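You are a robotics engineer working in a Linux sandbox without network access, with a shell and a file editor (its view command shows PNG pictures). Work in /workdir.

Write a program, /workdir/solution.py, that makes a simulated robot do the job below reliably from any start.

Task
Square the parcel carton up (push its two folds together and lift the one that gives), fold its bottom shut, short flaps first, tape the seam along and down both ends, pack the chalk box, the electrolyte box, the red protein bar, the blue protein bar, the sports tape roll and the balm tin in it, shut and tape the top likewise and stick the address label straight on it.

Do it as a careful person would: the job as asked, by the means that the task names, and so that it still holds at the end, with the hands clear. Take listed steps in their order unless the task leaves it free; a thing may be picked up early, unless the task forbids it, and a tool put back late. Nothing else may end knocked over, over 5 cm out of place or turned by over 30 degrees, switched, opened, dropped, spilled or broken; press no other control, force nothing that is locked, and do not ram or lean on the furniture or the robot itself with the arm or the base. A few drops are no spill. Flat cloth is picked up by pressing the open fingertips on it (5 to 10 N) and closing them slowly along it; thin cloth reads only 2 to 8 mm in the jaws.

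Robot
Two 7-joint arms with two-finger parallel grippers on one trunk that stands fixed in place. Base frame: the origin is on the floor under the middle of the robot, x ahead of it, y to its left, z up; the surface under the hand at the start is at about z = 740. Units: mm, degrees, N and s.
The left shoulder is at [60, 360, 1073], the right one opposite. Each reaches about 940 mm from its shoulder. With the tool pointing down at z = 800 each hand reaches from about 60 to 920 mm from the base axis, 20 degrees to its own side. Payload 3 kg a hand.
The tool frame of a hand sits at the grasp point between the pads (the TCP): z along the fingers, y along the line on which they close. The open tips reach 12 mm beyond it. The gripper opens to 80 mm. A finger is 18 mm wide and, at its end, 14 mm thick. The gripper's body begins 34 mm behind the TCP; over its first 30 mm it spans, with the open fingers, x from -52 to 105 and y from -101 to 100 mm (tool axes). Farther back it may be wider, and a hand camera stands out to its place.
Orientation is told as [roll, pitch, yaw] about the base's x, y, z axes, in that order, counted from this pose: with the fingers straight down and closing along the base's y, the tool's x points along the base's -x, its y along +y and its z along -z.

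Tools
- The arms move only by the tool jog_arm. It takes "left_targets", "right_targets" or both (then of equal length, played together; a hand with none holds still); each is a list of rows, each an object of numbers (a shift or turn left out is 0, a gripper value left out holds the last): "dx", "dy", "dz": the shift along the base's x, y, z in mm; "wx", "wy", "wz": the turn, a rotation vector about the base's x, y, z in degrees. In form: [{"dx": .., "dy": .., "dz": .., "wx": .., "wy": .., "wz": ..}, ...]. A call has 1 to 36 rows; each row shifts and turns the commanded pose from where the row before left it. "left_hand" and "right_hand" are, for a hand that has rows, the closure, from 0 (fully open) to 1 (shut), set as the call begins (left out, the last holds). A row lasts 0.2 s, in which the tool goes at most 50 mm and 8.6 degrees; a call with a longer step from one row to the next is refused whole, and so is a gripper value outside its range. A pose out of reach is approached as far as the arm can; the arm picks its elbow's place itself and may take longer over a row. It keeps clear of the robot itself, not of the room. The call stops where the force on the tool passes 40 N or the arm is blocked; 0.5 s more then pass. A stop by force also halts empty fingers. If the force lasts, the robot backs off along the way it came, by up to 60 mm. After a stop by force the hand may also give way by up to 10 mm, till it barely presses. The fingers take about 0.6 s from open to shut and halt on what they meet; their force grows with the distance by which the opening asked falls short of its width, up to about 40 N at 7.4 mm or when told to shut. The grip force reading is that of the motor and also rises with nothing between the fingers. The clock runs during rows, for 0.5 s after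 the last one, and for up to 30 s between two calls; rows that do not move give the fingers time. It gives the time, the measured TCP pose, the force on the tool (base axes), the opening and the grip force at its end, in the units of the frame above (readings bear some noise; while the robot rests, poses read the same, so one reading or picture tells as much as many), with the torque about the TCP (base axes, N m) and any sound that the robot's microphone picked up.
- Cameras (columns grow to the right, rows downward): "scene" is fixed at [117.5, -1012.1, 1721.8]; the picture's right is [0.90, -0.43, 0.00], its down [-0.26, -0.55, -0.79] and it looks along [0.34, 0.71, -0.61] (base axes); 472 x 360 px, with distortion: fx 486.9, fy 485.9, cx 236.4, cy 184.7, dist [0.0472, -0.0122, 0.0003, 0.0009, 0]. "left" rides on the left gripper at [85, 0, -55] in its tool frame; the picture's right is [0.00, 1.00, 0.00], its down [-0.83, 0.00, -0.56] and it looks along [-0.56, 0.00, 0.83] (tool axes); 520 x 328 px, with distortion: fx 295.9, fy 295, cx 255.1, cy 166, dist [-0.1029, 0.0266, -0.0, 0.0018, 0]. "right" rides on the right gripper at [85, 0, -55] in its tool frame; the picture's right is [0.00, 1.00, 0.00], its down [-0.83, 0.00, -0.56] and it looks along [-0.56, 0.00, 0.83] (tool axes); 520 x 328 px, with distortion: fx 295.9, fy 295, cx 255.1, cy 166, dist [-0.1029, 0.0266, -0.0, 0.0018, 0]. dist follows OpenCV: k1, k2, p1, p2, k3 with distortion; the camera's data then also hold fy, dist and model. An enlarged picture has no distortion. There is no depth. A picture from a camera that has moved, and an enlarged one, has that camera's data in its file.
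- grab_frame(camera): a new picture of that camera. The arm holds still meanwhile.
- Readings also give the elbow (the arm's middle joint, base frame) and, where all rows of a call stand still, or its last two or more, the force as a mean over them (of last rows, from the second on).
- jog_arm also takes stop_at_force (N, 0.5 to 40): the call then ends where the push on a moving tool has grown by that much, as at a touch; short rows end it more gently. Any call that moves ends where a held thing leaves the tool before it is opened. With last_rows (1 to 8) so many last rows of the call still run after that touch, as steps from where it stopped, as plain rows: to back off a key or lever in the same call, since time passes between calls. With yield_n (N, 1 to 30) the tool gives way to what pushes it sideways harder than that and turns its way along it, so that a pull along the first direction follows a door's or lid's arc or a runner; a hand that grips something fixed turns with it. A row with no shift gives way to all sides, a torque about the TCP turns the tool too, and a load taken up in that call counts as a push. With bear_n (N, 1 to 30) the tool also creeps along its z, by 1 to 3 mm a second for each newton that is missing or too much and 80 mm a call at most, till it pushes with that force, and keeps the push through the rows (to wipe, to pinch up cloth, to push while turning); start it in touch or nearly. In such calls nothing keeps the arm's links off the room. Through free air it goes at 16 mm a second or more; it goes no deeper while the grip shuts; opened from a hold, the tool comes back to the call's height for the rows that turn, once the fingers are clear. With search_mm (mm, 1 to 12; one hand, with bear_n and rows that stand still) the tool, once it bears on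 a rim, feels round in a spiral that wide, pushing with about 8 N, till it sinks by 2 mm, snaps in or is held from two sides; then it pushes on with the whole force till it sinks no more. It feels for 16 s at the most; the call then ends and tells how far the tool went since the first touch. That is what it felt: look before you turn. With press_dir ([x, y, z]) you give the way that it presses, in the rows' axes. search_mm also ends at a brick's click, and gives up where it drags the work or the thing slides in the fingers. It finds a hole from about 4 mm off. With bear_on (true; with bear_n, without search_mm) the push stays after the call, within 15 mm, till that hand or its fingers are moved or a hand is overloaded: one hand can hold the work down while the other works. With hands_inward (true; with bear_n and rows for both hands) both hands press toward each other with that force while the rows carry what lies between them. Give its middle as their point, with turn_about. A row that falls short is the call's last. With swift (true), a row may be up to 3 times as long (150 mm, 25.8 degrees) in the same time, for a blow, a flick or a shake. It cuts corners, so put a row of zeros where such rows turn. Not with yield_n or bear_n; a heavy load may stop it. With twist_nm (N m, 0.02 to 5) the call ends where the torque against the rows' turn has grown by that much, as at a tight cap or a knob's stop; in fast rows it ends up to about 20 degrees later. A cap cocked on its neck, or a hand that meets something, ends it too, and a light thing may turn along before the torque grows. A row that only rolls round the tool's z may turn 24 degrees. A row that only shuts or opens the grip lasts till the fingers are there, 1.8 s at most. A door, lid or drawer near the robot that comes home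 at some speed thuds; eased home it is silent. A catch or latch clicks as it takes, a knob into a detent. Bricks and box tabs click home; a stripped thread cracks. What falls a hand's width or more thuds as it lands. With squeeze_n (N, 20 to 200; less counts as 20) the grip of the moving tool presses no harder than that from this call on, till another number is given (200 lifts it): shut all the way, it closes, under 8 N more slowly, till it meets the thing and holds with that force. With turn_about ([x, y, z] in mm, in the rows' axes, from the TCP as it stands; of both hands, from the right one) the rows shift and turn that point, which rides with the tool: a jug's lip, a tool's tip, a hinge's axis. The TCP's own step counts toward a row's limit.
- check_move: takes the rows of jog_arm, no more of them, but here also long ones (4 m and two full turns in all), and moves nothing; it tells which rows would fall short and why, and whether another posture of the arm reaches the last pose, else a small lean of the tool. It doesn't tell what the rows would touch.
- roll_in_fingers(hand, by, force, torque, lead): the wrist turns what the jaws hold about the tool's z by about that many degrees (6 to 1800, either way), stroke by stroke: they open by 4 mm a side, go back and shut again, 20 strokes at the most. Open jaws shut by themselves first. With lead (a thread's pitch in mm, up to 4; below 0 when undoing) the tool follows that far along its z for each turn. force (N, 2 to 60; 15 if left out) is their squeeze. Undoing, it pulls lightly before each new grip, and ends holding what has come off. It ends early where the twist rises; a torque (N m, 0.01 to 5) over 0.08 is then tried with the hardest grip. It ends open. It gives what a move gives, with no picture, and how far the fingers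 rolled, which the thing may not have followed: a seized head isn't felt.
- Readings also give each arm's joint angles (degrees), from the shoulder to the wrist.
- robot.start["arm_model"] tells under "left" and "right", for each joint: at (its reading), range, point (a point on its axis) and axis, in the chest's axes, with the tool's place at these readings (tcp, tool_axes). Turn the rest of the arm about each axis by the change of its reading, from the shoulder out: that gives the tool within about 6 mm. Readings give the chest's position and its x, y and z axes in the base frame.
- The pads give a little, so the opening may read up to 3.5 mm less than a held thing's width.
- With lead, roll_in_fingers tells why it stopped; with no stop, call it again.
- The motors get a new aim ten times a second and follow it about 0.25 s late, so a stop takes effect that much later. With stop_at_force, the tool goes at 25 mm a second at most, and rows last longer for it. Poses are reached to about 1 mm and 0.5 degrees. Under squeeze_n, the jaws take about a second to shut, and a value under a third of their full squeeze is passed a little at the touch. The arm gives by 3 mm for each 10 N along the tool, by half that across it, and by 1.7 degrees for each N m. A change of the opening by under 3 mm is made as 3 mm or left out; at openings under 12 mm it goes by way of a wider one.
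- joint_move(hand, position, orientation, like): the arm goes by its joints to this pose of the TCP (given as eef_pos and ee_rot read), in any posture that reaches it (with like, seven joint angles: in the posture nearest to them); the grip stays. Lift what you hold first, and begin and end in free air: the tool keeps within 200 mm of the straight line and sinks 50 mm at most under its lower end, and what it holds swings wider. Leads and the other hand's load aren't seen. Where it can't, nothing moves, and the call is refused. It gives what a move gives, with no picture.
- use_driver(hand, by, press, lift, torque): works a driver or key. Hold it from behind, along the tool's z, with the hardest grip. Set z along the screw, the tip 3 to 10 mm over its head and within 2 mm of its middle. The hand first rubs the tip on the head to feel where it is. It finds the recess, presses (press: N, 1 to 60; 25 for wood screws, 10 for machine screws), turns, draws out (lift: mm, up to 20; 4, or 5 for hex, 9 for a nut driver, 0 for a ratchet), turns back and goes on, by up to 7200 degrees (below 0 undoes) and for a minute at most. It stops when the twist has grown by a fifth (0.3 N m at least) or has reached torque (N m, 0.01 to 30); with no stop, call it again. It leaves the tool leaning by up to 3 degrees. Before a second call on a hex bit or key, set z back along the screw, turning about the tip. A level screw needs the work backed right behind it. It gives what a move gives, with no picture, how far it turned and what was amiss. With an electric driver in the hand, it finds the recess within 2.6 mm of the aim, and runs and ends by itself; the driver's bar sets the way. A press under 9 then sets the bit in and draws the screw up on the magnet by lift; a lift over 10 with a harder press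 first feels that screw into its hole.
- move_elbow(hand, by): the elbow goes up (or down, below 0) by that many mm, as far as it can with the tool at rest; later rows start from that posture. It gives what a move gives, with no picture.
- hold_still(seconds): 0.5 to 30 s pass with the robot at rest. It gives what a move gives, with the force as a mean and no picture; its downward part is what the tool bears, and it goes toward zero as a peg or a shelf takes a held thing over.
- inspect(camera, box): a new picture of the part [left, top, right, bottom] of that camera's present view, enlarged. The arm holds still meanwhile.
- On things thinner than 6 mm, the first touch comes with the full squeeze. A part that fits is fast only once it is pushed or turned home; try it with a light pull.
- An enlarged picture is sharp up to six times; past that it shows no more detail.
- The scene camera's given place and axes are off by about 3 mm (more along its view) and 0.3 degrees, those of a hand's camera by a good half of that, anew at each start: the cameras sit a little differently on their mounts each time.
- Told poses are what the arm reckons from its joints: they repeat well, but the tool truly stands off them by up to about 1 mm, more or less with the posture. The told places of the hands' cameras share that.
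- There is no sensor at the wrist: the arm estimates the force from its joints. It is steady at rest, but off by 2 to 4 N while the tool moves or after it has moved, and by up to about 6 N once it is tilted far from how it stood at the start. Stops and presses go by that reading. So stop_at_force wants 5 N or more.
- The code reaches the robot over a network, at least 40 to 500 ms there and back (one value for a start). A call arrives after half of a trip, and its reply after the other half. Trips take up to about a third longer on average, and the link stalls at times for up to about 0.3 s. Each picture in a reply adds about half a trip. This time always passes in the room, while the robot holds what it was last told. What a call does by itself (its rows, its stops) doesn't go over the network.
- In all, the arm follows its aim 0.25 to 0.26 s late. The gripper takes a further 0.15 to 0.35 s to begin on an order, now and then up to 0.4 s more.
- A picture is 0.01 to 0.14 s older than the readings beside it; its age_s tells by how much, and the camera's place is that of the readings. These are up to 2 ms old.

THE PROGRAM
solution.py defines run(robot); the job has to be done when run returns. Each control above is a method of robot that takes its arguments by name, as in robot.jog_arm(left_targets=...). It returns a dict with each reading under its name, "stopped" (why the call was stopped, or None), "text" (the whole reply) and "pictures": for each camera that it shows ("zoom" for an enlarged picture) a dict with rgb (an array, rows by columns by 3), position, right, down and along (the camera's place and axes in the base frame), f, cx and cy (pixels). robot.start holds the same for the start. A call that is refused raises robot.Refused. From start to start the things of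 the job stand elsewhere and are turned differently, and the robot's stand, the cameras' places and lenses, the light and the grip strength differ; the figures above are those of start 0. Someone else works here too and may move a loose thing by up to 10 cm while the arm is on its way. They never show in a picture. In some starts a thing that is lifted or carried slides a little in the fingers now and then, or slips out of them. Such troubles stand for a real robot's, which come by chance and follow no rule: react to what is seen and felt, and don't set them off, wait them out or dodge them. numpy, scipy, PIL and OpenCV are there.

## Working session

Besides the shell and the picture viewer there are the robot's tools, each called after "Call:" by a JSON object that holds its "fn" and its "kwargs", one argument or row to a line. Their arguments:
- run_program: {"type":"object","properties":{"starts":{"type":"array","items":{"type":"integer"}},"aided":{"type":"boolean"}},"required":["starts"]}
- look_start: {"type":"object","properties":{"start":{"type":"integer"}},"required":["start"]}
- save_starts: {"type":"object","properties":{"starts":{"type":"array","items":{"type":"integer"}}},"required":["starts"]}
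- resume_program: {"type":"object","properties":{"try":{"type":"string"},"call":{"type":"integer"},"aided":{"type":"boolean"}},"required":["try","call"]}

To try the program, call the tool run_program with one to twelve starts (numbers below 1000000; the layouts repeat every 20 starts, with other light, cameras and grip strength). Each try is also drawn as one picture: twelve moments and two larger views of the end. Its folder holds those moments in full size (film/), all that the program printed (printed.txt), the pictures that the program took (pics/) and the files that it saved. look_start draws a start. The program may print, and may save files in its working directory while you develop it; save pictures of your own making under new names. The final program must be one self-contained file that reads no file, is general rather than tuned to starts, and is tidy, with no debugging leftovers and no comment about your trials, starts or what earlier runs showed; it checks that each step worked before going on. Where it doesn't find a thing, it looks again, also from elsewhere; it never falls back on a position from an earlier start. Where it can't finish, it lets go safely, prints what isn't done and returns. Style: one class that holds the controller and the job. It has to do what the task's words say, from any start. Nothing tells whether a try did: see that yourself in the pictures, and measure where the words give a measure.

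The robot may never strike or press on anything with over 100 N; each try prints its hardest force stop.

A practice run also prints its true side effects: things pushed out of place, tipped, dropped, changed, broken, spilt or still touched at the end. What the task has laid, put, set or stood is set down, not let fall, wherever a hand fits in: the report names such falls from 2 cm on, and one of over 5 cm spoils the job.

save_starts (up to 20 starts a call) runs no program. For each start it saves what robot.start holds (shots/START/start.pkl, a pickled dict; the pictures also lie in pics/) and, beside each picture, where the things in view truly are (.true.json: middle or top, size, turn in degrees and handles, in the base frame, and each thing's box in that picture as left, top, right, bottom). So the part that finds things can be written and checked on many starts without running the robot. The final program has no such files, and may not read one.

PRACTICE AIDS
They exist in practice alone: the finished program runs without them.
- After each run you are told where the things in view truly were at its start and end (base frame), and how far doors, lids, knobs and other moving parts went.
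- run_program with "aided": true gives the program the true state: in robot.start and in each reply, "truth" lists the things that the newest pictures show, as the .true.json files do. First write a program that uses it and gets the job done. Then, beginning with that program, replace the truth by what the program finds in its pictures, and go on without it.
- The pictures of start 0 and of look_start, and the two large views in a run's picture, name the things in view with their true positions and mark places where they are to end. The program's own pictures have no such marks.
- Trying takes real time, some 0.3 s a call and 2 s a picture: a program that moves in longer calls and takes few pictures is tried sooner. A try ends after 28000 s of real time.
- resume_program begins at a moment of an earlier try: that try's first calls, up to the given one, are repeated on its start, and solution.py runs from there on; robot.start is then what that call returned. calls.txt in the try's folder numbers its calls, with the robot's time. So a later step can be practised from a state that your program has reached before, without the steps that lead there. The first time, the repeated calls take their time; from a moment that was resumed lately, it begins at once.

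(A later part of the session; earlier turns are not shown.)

Call:
{"fn": "run_program", "kwargs": {
  "starts": [40,42,44,47,53,48],
  "aided": true
}}

```text
start 40: the program ran to its end; ended at 919 s after 490 calls; force stops 0; side effects: none; picture: runs/082_start40/film.png
truly, at the start (base frame, mm): parcel carton middle [511.0, 104.0, 742.0], turned -73.0 degrees; chalk box middle [691.0, 191.0, 757.0], turned -91.0 degrees; parcel carton inside top [469.0, 90.0, 828.0], turned -73.0 degrees; electrolyte box middle [543.0, 334.0, 753.0], turned 51.0 degrees; red protein bar middle [706.0, 300.0, 749.0], turned -167.0 degrees; blue protein bar middle [786.0, 417.0, 749.0], turned -5.0 degrees; sports tape roll middle [580.0, 469.0, 752.0], turned 17.0 degrees; balm tin middle [642.0, 392.0, 751.0], turned 94.0 degrees; address label middle [665.0, -468.0, 815.0], turned -75.0 degrees; parcel carton back wall middle [562.0, -59.0, 752.0], turned to 178.0 degrees (shut 90.0, open 0.0); parcel carton back bottom flap middle [472.0, -86.0, 752.0], turned to 0.0 degrees (shut 90.0, open 0.0); parcel carton back top flap middle [651.0, -31.0, 752.0], turned to 0.0 degrees (shut 90.0, open 0.0); parcel carton front bottom flap middle [422.0, 76.0, 742.0], turned to 0.0 degrees (shut 90.0, open 0.0); parcel carton left wall middle [501.0, 137.0, 749.0], turned to 2.0 degrees (shut 90.0, open 0.0); parcel carton left bottom flap middle [415.0, 110.0, 749.0], turned to 0.0 degrees (shut 90.0, open 0.0); parcel carton front top flap middle [601.0, 131.0, 742.0], turned to 0.0 degrees (shut 90.0, open 0.0)
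truly, at the end (base frame, mm): red protein bar middle [706.0, 300.0, 749.0], turned -167.0 degrees; blue protein bar middle [786.0, 417.0, 749.0], turned -5.0 degrees; sports tape roll middle [580.0, 469.0, 752.0], turned 17.0 degrees; balm tin middle [642.0, 392.0, 751.0], turned 94.0 degrees; address label middle [665.0, -468.0, 815.0], turned -75.0 degrees; red tape gun middle [626.0, -270.0, 769.0], turned -16.0 degrees; parcel carton right top flap middle [607.0, -88.0, 883.0], turned to 0.0 degrees (shut 90.0, open 0.0); parcel carton right wall middle [606.0, -89.0, 793.0], turned to 89.8 degrees (shut 90.0, open 0.0); label feeder middle [690.0, -461.0, 777.0], turned -75.0 degrees; parcel carton back top flap middle [475.0, -19.0, 888.0], turned to 1.1 degrees (shut 90.0, open 0.0); parcel carton back wall middle [474.0, -20.0, 794.0], turned to 90.2 degrees (shut 90.0, open 0.0); parcel carton front top flap middle [630.0, 60.0, 886.0], turned to -1.2 degrees (shut 90.0, open 0.0); parcel carton left top flap middle [497.0, 129.0, 883.0], turned to -0.0 degrees (shut 90.0, open 0.0)
truly, parts that move: parcel carton back wall turns from 90 (shut) to 0 (open) degrees: 178 at the start, 47.2 to 178 on the way, 90.2 at the end; parcel carton back bottom flap turns from 90 (shut) to 0 (open) degrees: 0 at the start, -2 to 90.3 on the way, 89.5 at the end; parcel carton back top flap turns from 90 (shut) to 0 (open) degrees: 0 at the start, 0 to 1.5 on the way, 1.1 at the end; parcel carton front bottom flap turns from 90 (shut) to 0 (open) degrees: 0 at the start, -1.7 to 90.3 on the way, 89.5 at the end; parcel carton left wall turns from 90 (shut) to 0 (open) degrees: 2 at the start, 2 to 132.8 on the way, 89.8 at the end; parcel carton left bottom flap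 turns from 90 (shut) to 0 (open) degrees: 0 at the start, 0 to 120.2 on the way, 89.7 at the end; parcel carton front top flap turns from 90 (shut) to 0 (open) degrees: 0 at the start, -1.9 to 2 on the way, -1.2 at the end; parcel carton right wall turns from 90 (shut) to 0 (open) degrees: 2 at the start, 2 to 132.8 on the way, 89.8 at the end
Trouble in trying to tape the bottom: stopped (left hand): the arm was blocked (hand on something outside); the commanded pose is now the measured one
Trouble in trying to pack the red protein bar: the red protein bar is not in the fingers
Trouble in trying to pack the red protein bar: the red protein bar does not stay in one place
Trouble in trying to pack the red protein bar: the red protein bar does not stay in one place
Trouble in trying to pack the red protein bar: the red protein bar does not stay in one place

start 42: the program ran to its end; ended at 1294 s after 680 calls; force stops 0; side effects: none; picture: runs/082_start42/film.png
truly, at the start (base frame, mm): parcel carton middle [638.0, 65.0, 742.0], turned -90.0 degrees; chalk box middle [781.0, 230.0, 757.0], turned -137.0 degrees; parcel carton inside top [593.0, 65.0, 828.0], turned -90.0 degrees; electrolyte box middle [664.0, 394.0, 753.0], turned -116.0 degrees; red protein bar middle [500.0, 233.0, 749.0], turned -135.0 degrees; blue protein bar middle [462.0, 345.0, 749.0], turned 85.0 degrees; sports tape roll middle [777.0, 352.0, 752.0], turned -139.0 degrees; balm tin middle [608.0, 276.0, 751.0], turned 174.0 degrees; address label middle [713.0, -465.0, 815.0], turned -90.0 degrees; parcel carton back wall middle [638.0, -105.0, 752.0], turned to 178.0 degrees (shut 90.0, open 0.0); parcel carton back bottom flap middle [544.0, -105.0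, 752.0], turned to 0.0 degrees (shut 90.0, open 0.0); parcel carton back top flap middle [732.0, -105.0, 752.0], turned to 0.0 degrees (shut 90.0, open 0.0); red tape gun middle [637.0, -306.0, 769.0], turned 2.0 degrees; parcel carton front bottom flap middle [544.0, 65.0, 742.0], turned to 0.0 degrees (shut 90.0, open 0.0); parcel carton left wall middle [638.0, 100.0, 749.0], turned to 2.0 degrees (shut 90.0, open 0.0); parcel carton front top flap middle [732.0, 65.0, 742.0], turned to 0.0 degrees (shut 90.0, open 0.0)
truly, at the end (base frame, mm): parcel carton middle [669.0, 28.0, 792.0], turned -63.0 degrees; address label middle [553.0, -34.0, 845.0], turned 26.0 degrees
truly, parts that move: parcel carton back wall turns from 90 (shut) to 0 (open) degrees: 178 at the start, 47.1 to 178 on the way, 90.1 at the end; parcel carton back bottom flap turns from 90 (shut) to 0 (open) degrees: 0 at the start, -1.9 to 90.3 on the way, 90 at the end; parcel carton back top flap turns from 90 (shut) to 0 (open) degrees: 0 at the start, -2.4 to 90.3 on the way, 90.3 at the end; parcel carton front bottom flap turns from 90 (shut) to 0 (open) degrees: 0 at the start, -2.1 to 90.3 on the way, 90 at the end; parcel carton left wall turns from 90 (shut) to 0 (open) degrees: 2 at the start, 2 to 132.9 on the way, 89.9 at the end; parcel carton front top flap turns from 90 (shut) to 0 (open) degrees: 0 at the start, -2.4 to 90.3 on the way, 90.2 at the end; parcel carton right wall turns from 90 (shut) to 0 (open) degrees: 2 at the start, 2 to 132.9 on the way, 89.9 at the end; parcel carton right top flap turns from 90 (shut) to 0 (open) degrees: -0 at the start, -0 to 119.5 on the way, 90 at the end
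Trouble in trying to pack the electrolyte box: stopped (left hand): the held thing left the tool; the commanded pose is now the measured one
The left hand does not get clear: the electrolyte box is not in the fingers
Trouble in trying to pack the blue protein bar: stopped in row 5 (left hand): the held thing left the tool; the commanded pose is now the measured one
The left hand does not get clear: the blue protein bar is not in the fingers
The parcel is packed, taped and labelled.

start 44: the program ran to its end; ended at 746 s after 466 calls; force stops 0; side effects: none; picture: runs/082_start44/film.png
truly, at the start (base frame, mm): parcel carton middle [488.0, 65.0, 742.0], turned -90.0 degrees; chalk box middle [519.0, 475.0, 757.0], turned 150.0 degrees; parcel carton inside top [443.0, 65.0, 828.0], turned -90.0 degrees; electrolyte box middle [626.0, 402.0, 753.0], turned -99.0 degrees; red protein bar middle [570.0, 239.0, 749.0], turned -102.0 degrees; blue protein bar middle [410.0, 431.0, 749.0], turned -109.0 degrees; sports tape roll middle [677.0, 268.0, 752.0], turned -38.0 degrees; balm tin middle [513.0, 369.0, 751.0], turned -104.0 degrees; address label middle [563.0, -465.0, 815.0], turned -90.0 degrees; parcel carton back wall middle [488.0, -105.0, 752.0], turned to 178.0 degrees (shut 90.0, open 0.0); parcel carton back top flap middle [582.0, -105.0, 752.0], turned to 0.0 degrees (shut 90.0, open 0.0); parcel carton front top flap middle [582.0, 65.0, 742.0], turned to 0.0 degrees (shut 90.0, open 0.0); parcel carton left wall middle [488.0, 100.0, 749.0], turned to 2.0 degrees (shut 90.0, open 0.0); parcel carton right wall middle [488.0, -140.0, 745.0], turned to 2.0 degrees (shut 90.0, open 0.0); parcel carton left top flap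 middle [578.0, 100.0, 749.0], turned to 0.0 degrees (shut 90.0, open 0.0); parcel carton back bottom flap middle [394.0, -105.0, 752.0], turned to 0.0 degrees (shut 90.0, open 0.0)
truly, at the end (base frame, mm): parcel carton middle [597.0, 14.0, 792.0], turned -63.0 degrees; chalk box middle [562.0, -3.0, 760.0], turned -152.0 degrees; red protein bar middle [570.0, 239.0, 749.0], turned -102.0 degrees; blue protein bar middle [410.0, 431.0, 749.0], turned -109.0 degrees; sports tape roll middle [677.0, 268.0, 752.0], turned -38.0 degrees; balm tin middle [513.0, 369.0, 751.0], turned -104.0 degrees; address label middle [563.0, -465.0, 815.0], turned -90.0 degrees; parcel carton left top flap middle [466.0, 83.0, 884.0], turned to -0.0 degrees (shut 90.0, open 0.0); parcel carton back top flap middle [444.0, -65.0, 889.0], turned to 0.4 degrees (shut 90.0, open 0.0); parcel carton right top flap middle [577.0, -133.0, 884.0], turned to 0.0 degrees (shut 90.0, open 0.0)
truly, parts that move: parcel carton back wall turns from 90 (shut) to 0 (open) degrees: 178 at the start, 47 to 178 on the way, 90.2 at the end; parcel carton back top flap turns from 90 (shut) to 0 (open) degrees: 0 at the start, 0 to 1.3 on the way, 0.4 at the end; parcel carton front top flap turns from 90 (shut) to 0 (open) degrees: 0 at the start, -0.5 to 1.2 on the way, 0.2 at the end; parcel carton left wall turns from 90 (shut) to 0 (open) degrees: 2 at the start, 2 to 132.9 on the way, 89.8 at the end; parcel carton right wall turns from 90 (shut) to 0 (open) degrees: 2 at the start, 2 to 132.9 on the way, 89.8 at the end; parcel carton left top flap turns from 90 (shut) to 0 (open) degrees: 0 at the start, 0 to 0 on the way, -0 at the end; parcel carton back bottom flap turns from 90 (shut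) to 0 (open) degrees: 0 at the start, -2.3 to 90.3 on the way, 89.1 at the end; parcel carton right top flap turns from 90 (shut) to 0 (open) degrees: -0 at the start, -0 to -0 on the way, 0 at the end
Trouble in trying to pack the red protein bar: the red protein bar does not stay in one place
Trouble in trying to pack the red protein bar: the red protein bar does not stay in one place
Trouble in trying to pack the red protein bar: the red protein bar does not stay in one place
Trouble in trying to pack the red protein bar: the red protein bar does not stay in one place
Not done: pack the red protein bar, pack the blue protein bar, pack the sports tape roll, pack the balm tin, fold the top shut, tape the top, stick the label on.

start 47: the program crashed; ended at 509 s after 261 calls; force stops 0; side effects: starter back bottom is still touched; starter front bottom is still touched; parcel gun is still touched; picture: runs/082_start47/film.png
truly, at the start (base frame, mm): parcel carton middle [456.0, 113.0, 742.0], turned -87.0 degrees; chalk box middle [623.0, 224.0, 757.0], turned 122.0 degrees; parcel carton inside top [411.0, 110.0, 828.0], turned -87.0 degrees; electrolyte box middle [390.0, 329.0, 753.0], turned 46.0 degrees; red protein bar middle [302.0, 433.0, 749.0], turned 143.0 degrees; blue protein bar middle [395.0, 511.0, 749.0], turned -84.0 degrees; sports tape roll middle [633.0, 379.0, 752.0], turned -94.0 degrees; balm tin middle [520.0, 412.0, 751.0], turned -19.0 degrees; address label middle [458.0, -406.0, 815.0], turned -94.0 degrees; parcel carton back top flap middle [558.0, -52.0, 752.0], turned to 0.0 degrees (shut 90.0, open 0.0); leaflet middle [785.0, 82.0, 873.0], turned -89.0 degrees; parcel carton back wall middle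 [465.0, -57.0, 752.0], turned to 178.0 degrees (shut 90.0, open 0.0); parcel carton right wall middle [467.0, -92.0, 745.0], turned to 2.0 degrees (shut 90.0, open 0.0); parcel carton front top flap middle [549.0, 118.0, 742.0], turned to 0.0 degrees (shut 90.0, open 0.0); parcel carton left top flap middle [544.0, 152.0, 749.0], turned to 0.0 degrees (shut 90.0, open 0.0); red tape gun middle [474.0, -247.0, 769.0], turned -1.0 degrees
truly, at the end (base frame, mm): parcel carton middle [413.0, -75.0, 876.0], turned -62.0 degrees; chalk box middle [623.0, 224.0, 757.0], turned 122.0 degrees; parcel carton inside top [489.0, -34.0, 921.0], turned -62.0 degrees; electrolyte box middle [386.0, 339.0, 753.0], turned 42.0 degrees; red protein bar middle [302.0, 433.0, 749.0], turned 143.0 degrees; blue protein bar middle [395.0, 511.0, 749.0], turned -84.0 degrees; sports tape roll middle [633.0, 379.0, 752.0], turned -94.0 degrees; address label middle [458.0, -406.0, 815.0], turned -94.0 degrees; parcel carton left bottom flap middle [452.0, 35.0, 923.0], turned to 89.7 degrees (shut 90.0, open 0.0); red tape gun middle [501.0, -209.0, 1112.0], turned -92.0 degrees; parcel carton left wall middle [432.0, 73.0, 876.0], turned to 89.9 degrees (shut 90.0, open 0.0); parcel carton front bottom flap middle [451.0, -55.0, 927.0], turned to 89.8 degrees (shut 90.0, open 0.0); parcel carton back bottom flap middle [528.0, -14.0, 927.0], turned to 89.8 degrees (shut 90.0, open 0.0); parcel carton right bottom flap middle [527.0, -104.0, 923.0], turned to 89.7 degrees (shut 90.0, open 0.0); parcel carton front top flap middle [413.0, -75.0, 783.0], turned to 0.0 degrees (shut 90.0, open 0.0); parcel carton right wall middle [547.0, -142.0, 876.0], turned to 89.9 degrees (shut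 90.0, open 0.0)
truly, parts that move: parcel carton back top flap turns from 90 (shut) to 0 (open) degrees: 0 at the start, 0 to 1.3 on the way, 0.9 at the end; parcel carton back wall turns from 90 (shut) to 0 (open) degrees: 178 at the start, 46.9 to 178 on the way, 90.1 at the end; parcel carton right wall turns from 90 (shut) to 0 (open) degrees: 2 at the start, 2 to 133.1 on the way, 89.9 at the end; parcel carton front top flap turns from 90 (shut) to 0 (open) degrees: 0 at the start, 0 to 1.5 on the way, 0 at the end; parcel carton left top flap turns from 90 (shut) to 0 (open) degrees: 0 at the start, 0 to 0 on the way, 0 at the end; parcel carton right top flap turns from 90 (shut) to 0 (open) degrees: -0 at the start, -0 to -0 on the way, -0 at the end; parcel carton right bottom flap turns from 90 (shut) to 0 (open) degrees: -0 at the start, -0.2 to 120.1 on the way, 89.7 at the end; parcel carton back bottom flap turns from 90 (shut) to 0 (open) degrees: 0 at the start, -2 to 90.3 on the way, 89.8 at the end
Trouble in trying to tape the bottom: stopped (left hand): the arm was blocked (hand on something outside); the commanded pose is now the measured one
The right hand does not get clear: stopped (left hand): the arm was blocked; the commanded pose is now the measured one
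Traceback (most recent call last):
  File "solution.py", line 1561, in run
    try: b.run()
         ~~~~~^^
  File "solution.py", line 543, in run
    if not any(self.attempt(what, step) for _ in range(4)):
           ~~~^^^^^^^^^^^^^^^^^^^^^^^^^^^^^^^^^^^^^^^^^^^^
  File "solution.py", line 543, in <genexpr>
    if not any(self.attempt(what, step) for _ in range(4)):
               ~~~~~~~~~~~~^^^^^^^^^^^^
  File "solution.py", line 550, in attempt
    step()
    ~~~~^^
  File "solution.py", line 1144, in seal
    self.take_gun()
    ~~~~~~~~~~~~~^^
  File "solution.py", line 1176, in take_gun
    aside = max((0, 8, -8, 16, -16, 23), key=lambda a: min(6, self.hand_room(grasp(a), 80, "tape gun")))
  File "solution.py", line 1176, in <lambda>
    aside = max((0, 8, -8, 16, -16, 23), key=lambda a: min(6, self.hand_room(grasp(a), 80, "tape gun")))
                                                                             ~~~~~^^^
  File "solution.py", line 1174, in grasp
    return placed(GUN_GRIP + Y * aside, self.poses["tape gun"]), rot(Z, self.poses["tape gun"][2]) @ GUN_TOOL
                                        ~~~~~~~~~~^^^^^^^^^^^^
KeyError: 'tape gun'

start 53: the program ran to its end; ended at 269 s after 151 calls; force stops 0; side effects: starter is still touched; starter right bottom is still touched; starter front bottom is still touched; picture: runs/082_start53/film.png
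truly, at the start (base frame, mm): parcel carton middle [391.0, 59.0, 742.0], turned -85.0 degrees; chalk box middle [428.0, 339.0, 757.0], turned 5.0 degrees; parcel carton inside top [347.0, 55.0, 828.0], turned -85.0 degrees; electrolyte box middle [609.0, -71.0, 753.0], turned 123.0 degrees; red protein bar middle [468.0, 274.0, 749.0], turned 178.0 degrees; blue protein bar middle [555.0, 387.0, 749.0], turned 158.0 degrees; sports tape roll middle [416.0, 454.0, 752.0], turned 99.0 degrees; balm tin middle [301.0, 271.0, 751.0], turned -42.0 degrees; address label middle [549.0, -471.0, 815.0], turned -87.0 degrees; parcel carton back top flap middle [500.0, -102.0, 752.0], turned to 0.0 degrees (shut 90.0, open 0.0); parcel carton back wall middle [407.0, -110.0, 752.0], turned to 178.0 degrees (shut 90.0, open 0.0); parcel carton right top flap middle [500.0, -137.0, 745.0], turned to -0.0 degrees (shut 90.0, open 0.0); parcel carton right wall middle [410.0, -145.0, 745.0], turned to 2.0 degrees (shut 90.0, open 0.0); parcel carton front top flap middle [485.0, 68.0, 742.0], turned to 0.0 degrees (shut 90.0, open 0.0); parcel carton left top flap middle [477.0, 102.0, 749.0], turned to 0.0 degrees (shut 90.0, open 0.0); parcel carton back bottom flap middle [313.0, -119.0, 752.0], turned to 0.0 degrees (shut 90.0, open 0.0)
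truly, at the end (base frame, mm): chalk box middle [428.0, 339.0, 757.0], turned 5.0 degrees; parcel carton inside top [172.0, -18.0, 828.0], turned -102.0 degrees; electrolyte box middle [600.0, 260.0, 753.0], turned 123.0 degrees; red protein bar middle [468.0, 274.0, 749.0], turned 178.0 degrees; blue protein bar middle [555.0, 387.0, 749.0], turned 158.0 degrees; sports tape roll middle [416.0, 454.0, 752.0], turned 99.0 degrees; balm tin middle [301.0, 271.0, 751.0], turned -42.0 degrees; address label middle [549.0, -471.0, 815.0], turned -87.0 degrees; parcel carton back top flap middle [279.0, -185.0, 839.0], turned to 0.2 degrees (shut 90.0, open 0.0)
truly, parts that move: parcel carton back top flap turns from 90 (shut) to 0 (open) degrees: 0 at the start, 0 to 0.2 on the way, 0.2 at the end; parcel carton back wall turns from 90 (shut) to 0 (open) degrees: 178 at the start, 92.6 to 178 on the way, 146.4 at the end; parcel carton right top flap turns from 90 (shut) to 0 (open) degrees: -0 at the start, -0.2 to -0 on the way, -0.2 at the end; parcel carton right wall turns from 90 (shut) to 0 (open) degrees: 2 at the start, 2 to 87.4 on the way, 33.6 at the end; parcel carton front top flap turns from 90 (shut) to 0 (open) degrees: 0 at the start, 0 to 0.3 on the way, 0.3 at the end; parcel carton left top flap turns from 90 (shut) to 0 (open) degrees: 0 at the start, 0 to 0.1 on the way, 0.1 at the end; parcel carton back bottom flap turns from 90 (shut) to 0 (open) degrees: 0 at the start, -1 to 1.3 on the way, -0.4 at the end; parcel carton right bottom flap turns from 90 (shut) to 0 (open) degrees: -0 at the start, -0 to 1.3 on the way, 1.3 at the end
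Trouble in trying to square it: left hand out of reach, approached as far as the arm can: row 6 (row 6: the arm would meet the robot's body; short by 8.0 mm and 2.0 degrees)
Trouble in trying to square it: it found no way there; nothing moved
Trouble in trying to square it: it found no way there; nothing moved
Trouble in trying to square it: it found no way there; nothing moved
Not done: square it, fold the bottom shut, tape the bottom, turn the carton over, pack the chalk box, pack the electrolyte box, pack the red protein bar, pack the blue protein bar, pack the sports tape roll, pack the balm tin, fold the top shut, tape the top, stick the label on.

start 48: the program ran to its end; ended at 946 s after 516 calls; force stops 0; side effects: none; picture: runs/082_start48/film.png
truly, at the start (base frame, mm): parcel carton middle [661.0, 30.0, 742.0], turned -117.0 degrees; chalk box middle [561.0, 460.0, 757.0], turned -175.0 degrees; parcel carton inside top [621.0, 50.0, 828.0], turned -117.0 degrees; electrolyte box middle [722.0, 309.0, 753.0], turned 175.0 degrees; red protein bar middle [549.0, 341.0, 749.0], turned 23.0 degrees; blue protein bar middle [822.0, 171.0, 749.0], turned -81.0 degrees; sports tape roll middle [732.0, 475.0, 752.0], turned 108.0 degrees; balm tin middle [500.0, 251.0, 751.0], turned -15.0 degrees; address label middle [794.0, -465.0, 815.0], turned -93.0 degrees; parcel carton back bottom flap middle [500.0, -79.0, 752.0], turned to 0.0 degrees (shut 90.0, open 0.0); parcel carton back wall middle [584.0, -121.0, 752.0], turned to 178.0 degrees (shut 90.0, open 0.0); parcel carton front bottom flap middle [577.0, 73.0, 742.0], turned to 0.0 degrees (shut 90.0, open 0.0); parcel carton left bottom flap middle [597.0, 102.0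, 749.0], turned to 0.0 degrees (shut 90.0, open 0.0); parcel carton back top flap middle [667.0, -164.0, 752.0], turned to 0.0 degrees (shut 90.0, open 0.0); parcel carton left wall middle [677.0, 62.0, 749.0], turned to 2.0 degrees (shut 90.0, open 0.0)
truly, at the end (base frame, mm): parcel carton middle [679.0, 23.0, 792.0], turned -63.0 degrees; chalk box middle [643.0, 7.0, 761.0], turned -152.0 degrees; electrolyte box middle [568.0, -32.0, 757.0], turned 27.0 degrees; blue protein bar middle [567.0, -33.0, 798.0], turned -153.0 degrees; sports tape roll middle [732.0, 475.0, 752.0], turned 108.0 degrees; balm tin middle [500.0, 251.0, 751.0], turned -15.0 degrees; address label middle [794.0, -465.0, 815.0], turned -93.0 degrees; parcel carton left top flap middle [546.0, 92.0, 882.0], turned to 0.0 degrees (shut 90.0, open 0.0); parcel carton back top flap middle [524.0, -57.0, 886.0], turned to -0.2 degrees (shut 90.0, open 0.0); parcel carton right top flap middle [657.0, -125.0, 882.0], turned to -0.0 degrees (shut 90.0, open 0.0)
truly, parts that move: parcel carton back bottom flap turns from 90 (shut) to 0 (open) degrees: 0 at the start, -2.1 to 90.3 on the way, 90.1 at the end; parcel carton back wall turns from 90 (shut) to 0 (open) degrees: 178 at the start, 47.2 to 178 on the way, 90.1 at the end; parcel carton front bottom flap turns from 90 (shut) to 0 (open) degrees: 0 at the start, -2.2 to 90.3 on the way, 90.1 at the end; parcel carton left bottom flap turns from 90 (shut) to 0 (open) degrees: 0 at the start, -0.3 to 120.4 on the way, 89.9 at the end; parcel carton back top flap turns from 90 (shut) to 0 (open) degrees: 0 at the start, -0.2 to 1.1 on the way, -0.2 at the end; parcel carton left wall turns from 90 (shut) to 0 (open) degrees: 2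 at the start, 2 to 132.8 on the way, 89.9 at the end; parcel carton right wall turns from 90 (shut) to 0 (open) degrees: 2 at the start, 2 to 132.8 on the way, 89.9 at the end; parcel carton front top flap turns from 90 (shut) to 0 (open) degrees: 0 at the start, -2 to 1.1 on the way, -1.5 at the end
Trouble in trying to pack the blue protein bar: stopped in row 7 (left hand): the held thing left the tool; the commanded pose is now the measured one
The left hand does not get clear: the blue protein bar is not in the fingers
Trouble in trying to pack the blue protein bar: it is not to be seen in the carton
Trouble in trying to pack the blue protein bar: left hand out of reach, approached as far as the arm can: row 1 (row 1: the arm is stretched; short by 26.0 mm and 1.0 degrees)
Trouble in trying to pack the blue protein bar: left hand out of reach, approached as far as the arm can: row 1 (row 1: the arm is stretched; short by 26.0 mm and 0.0 degrees)
Not done: pack the blue protein bar, pack the sports tape roll, pack the balm tin, fold the top shut, tape the top, stick the label on.
```

```bash
cd /workdir && ls runs | tail -10 && wc -l src/*.py
```

```text
081_start24
081_start28
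081_start34
081_start37
082_start40
082_start42
082_start44
082_start47
082_start48
082_start53
  139 src/a_head.py
   84 src/b_arm.py
  284 src/c_see.py
  935 src/d_job.py
 1442 total
```

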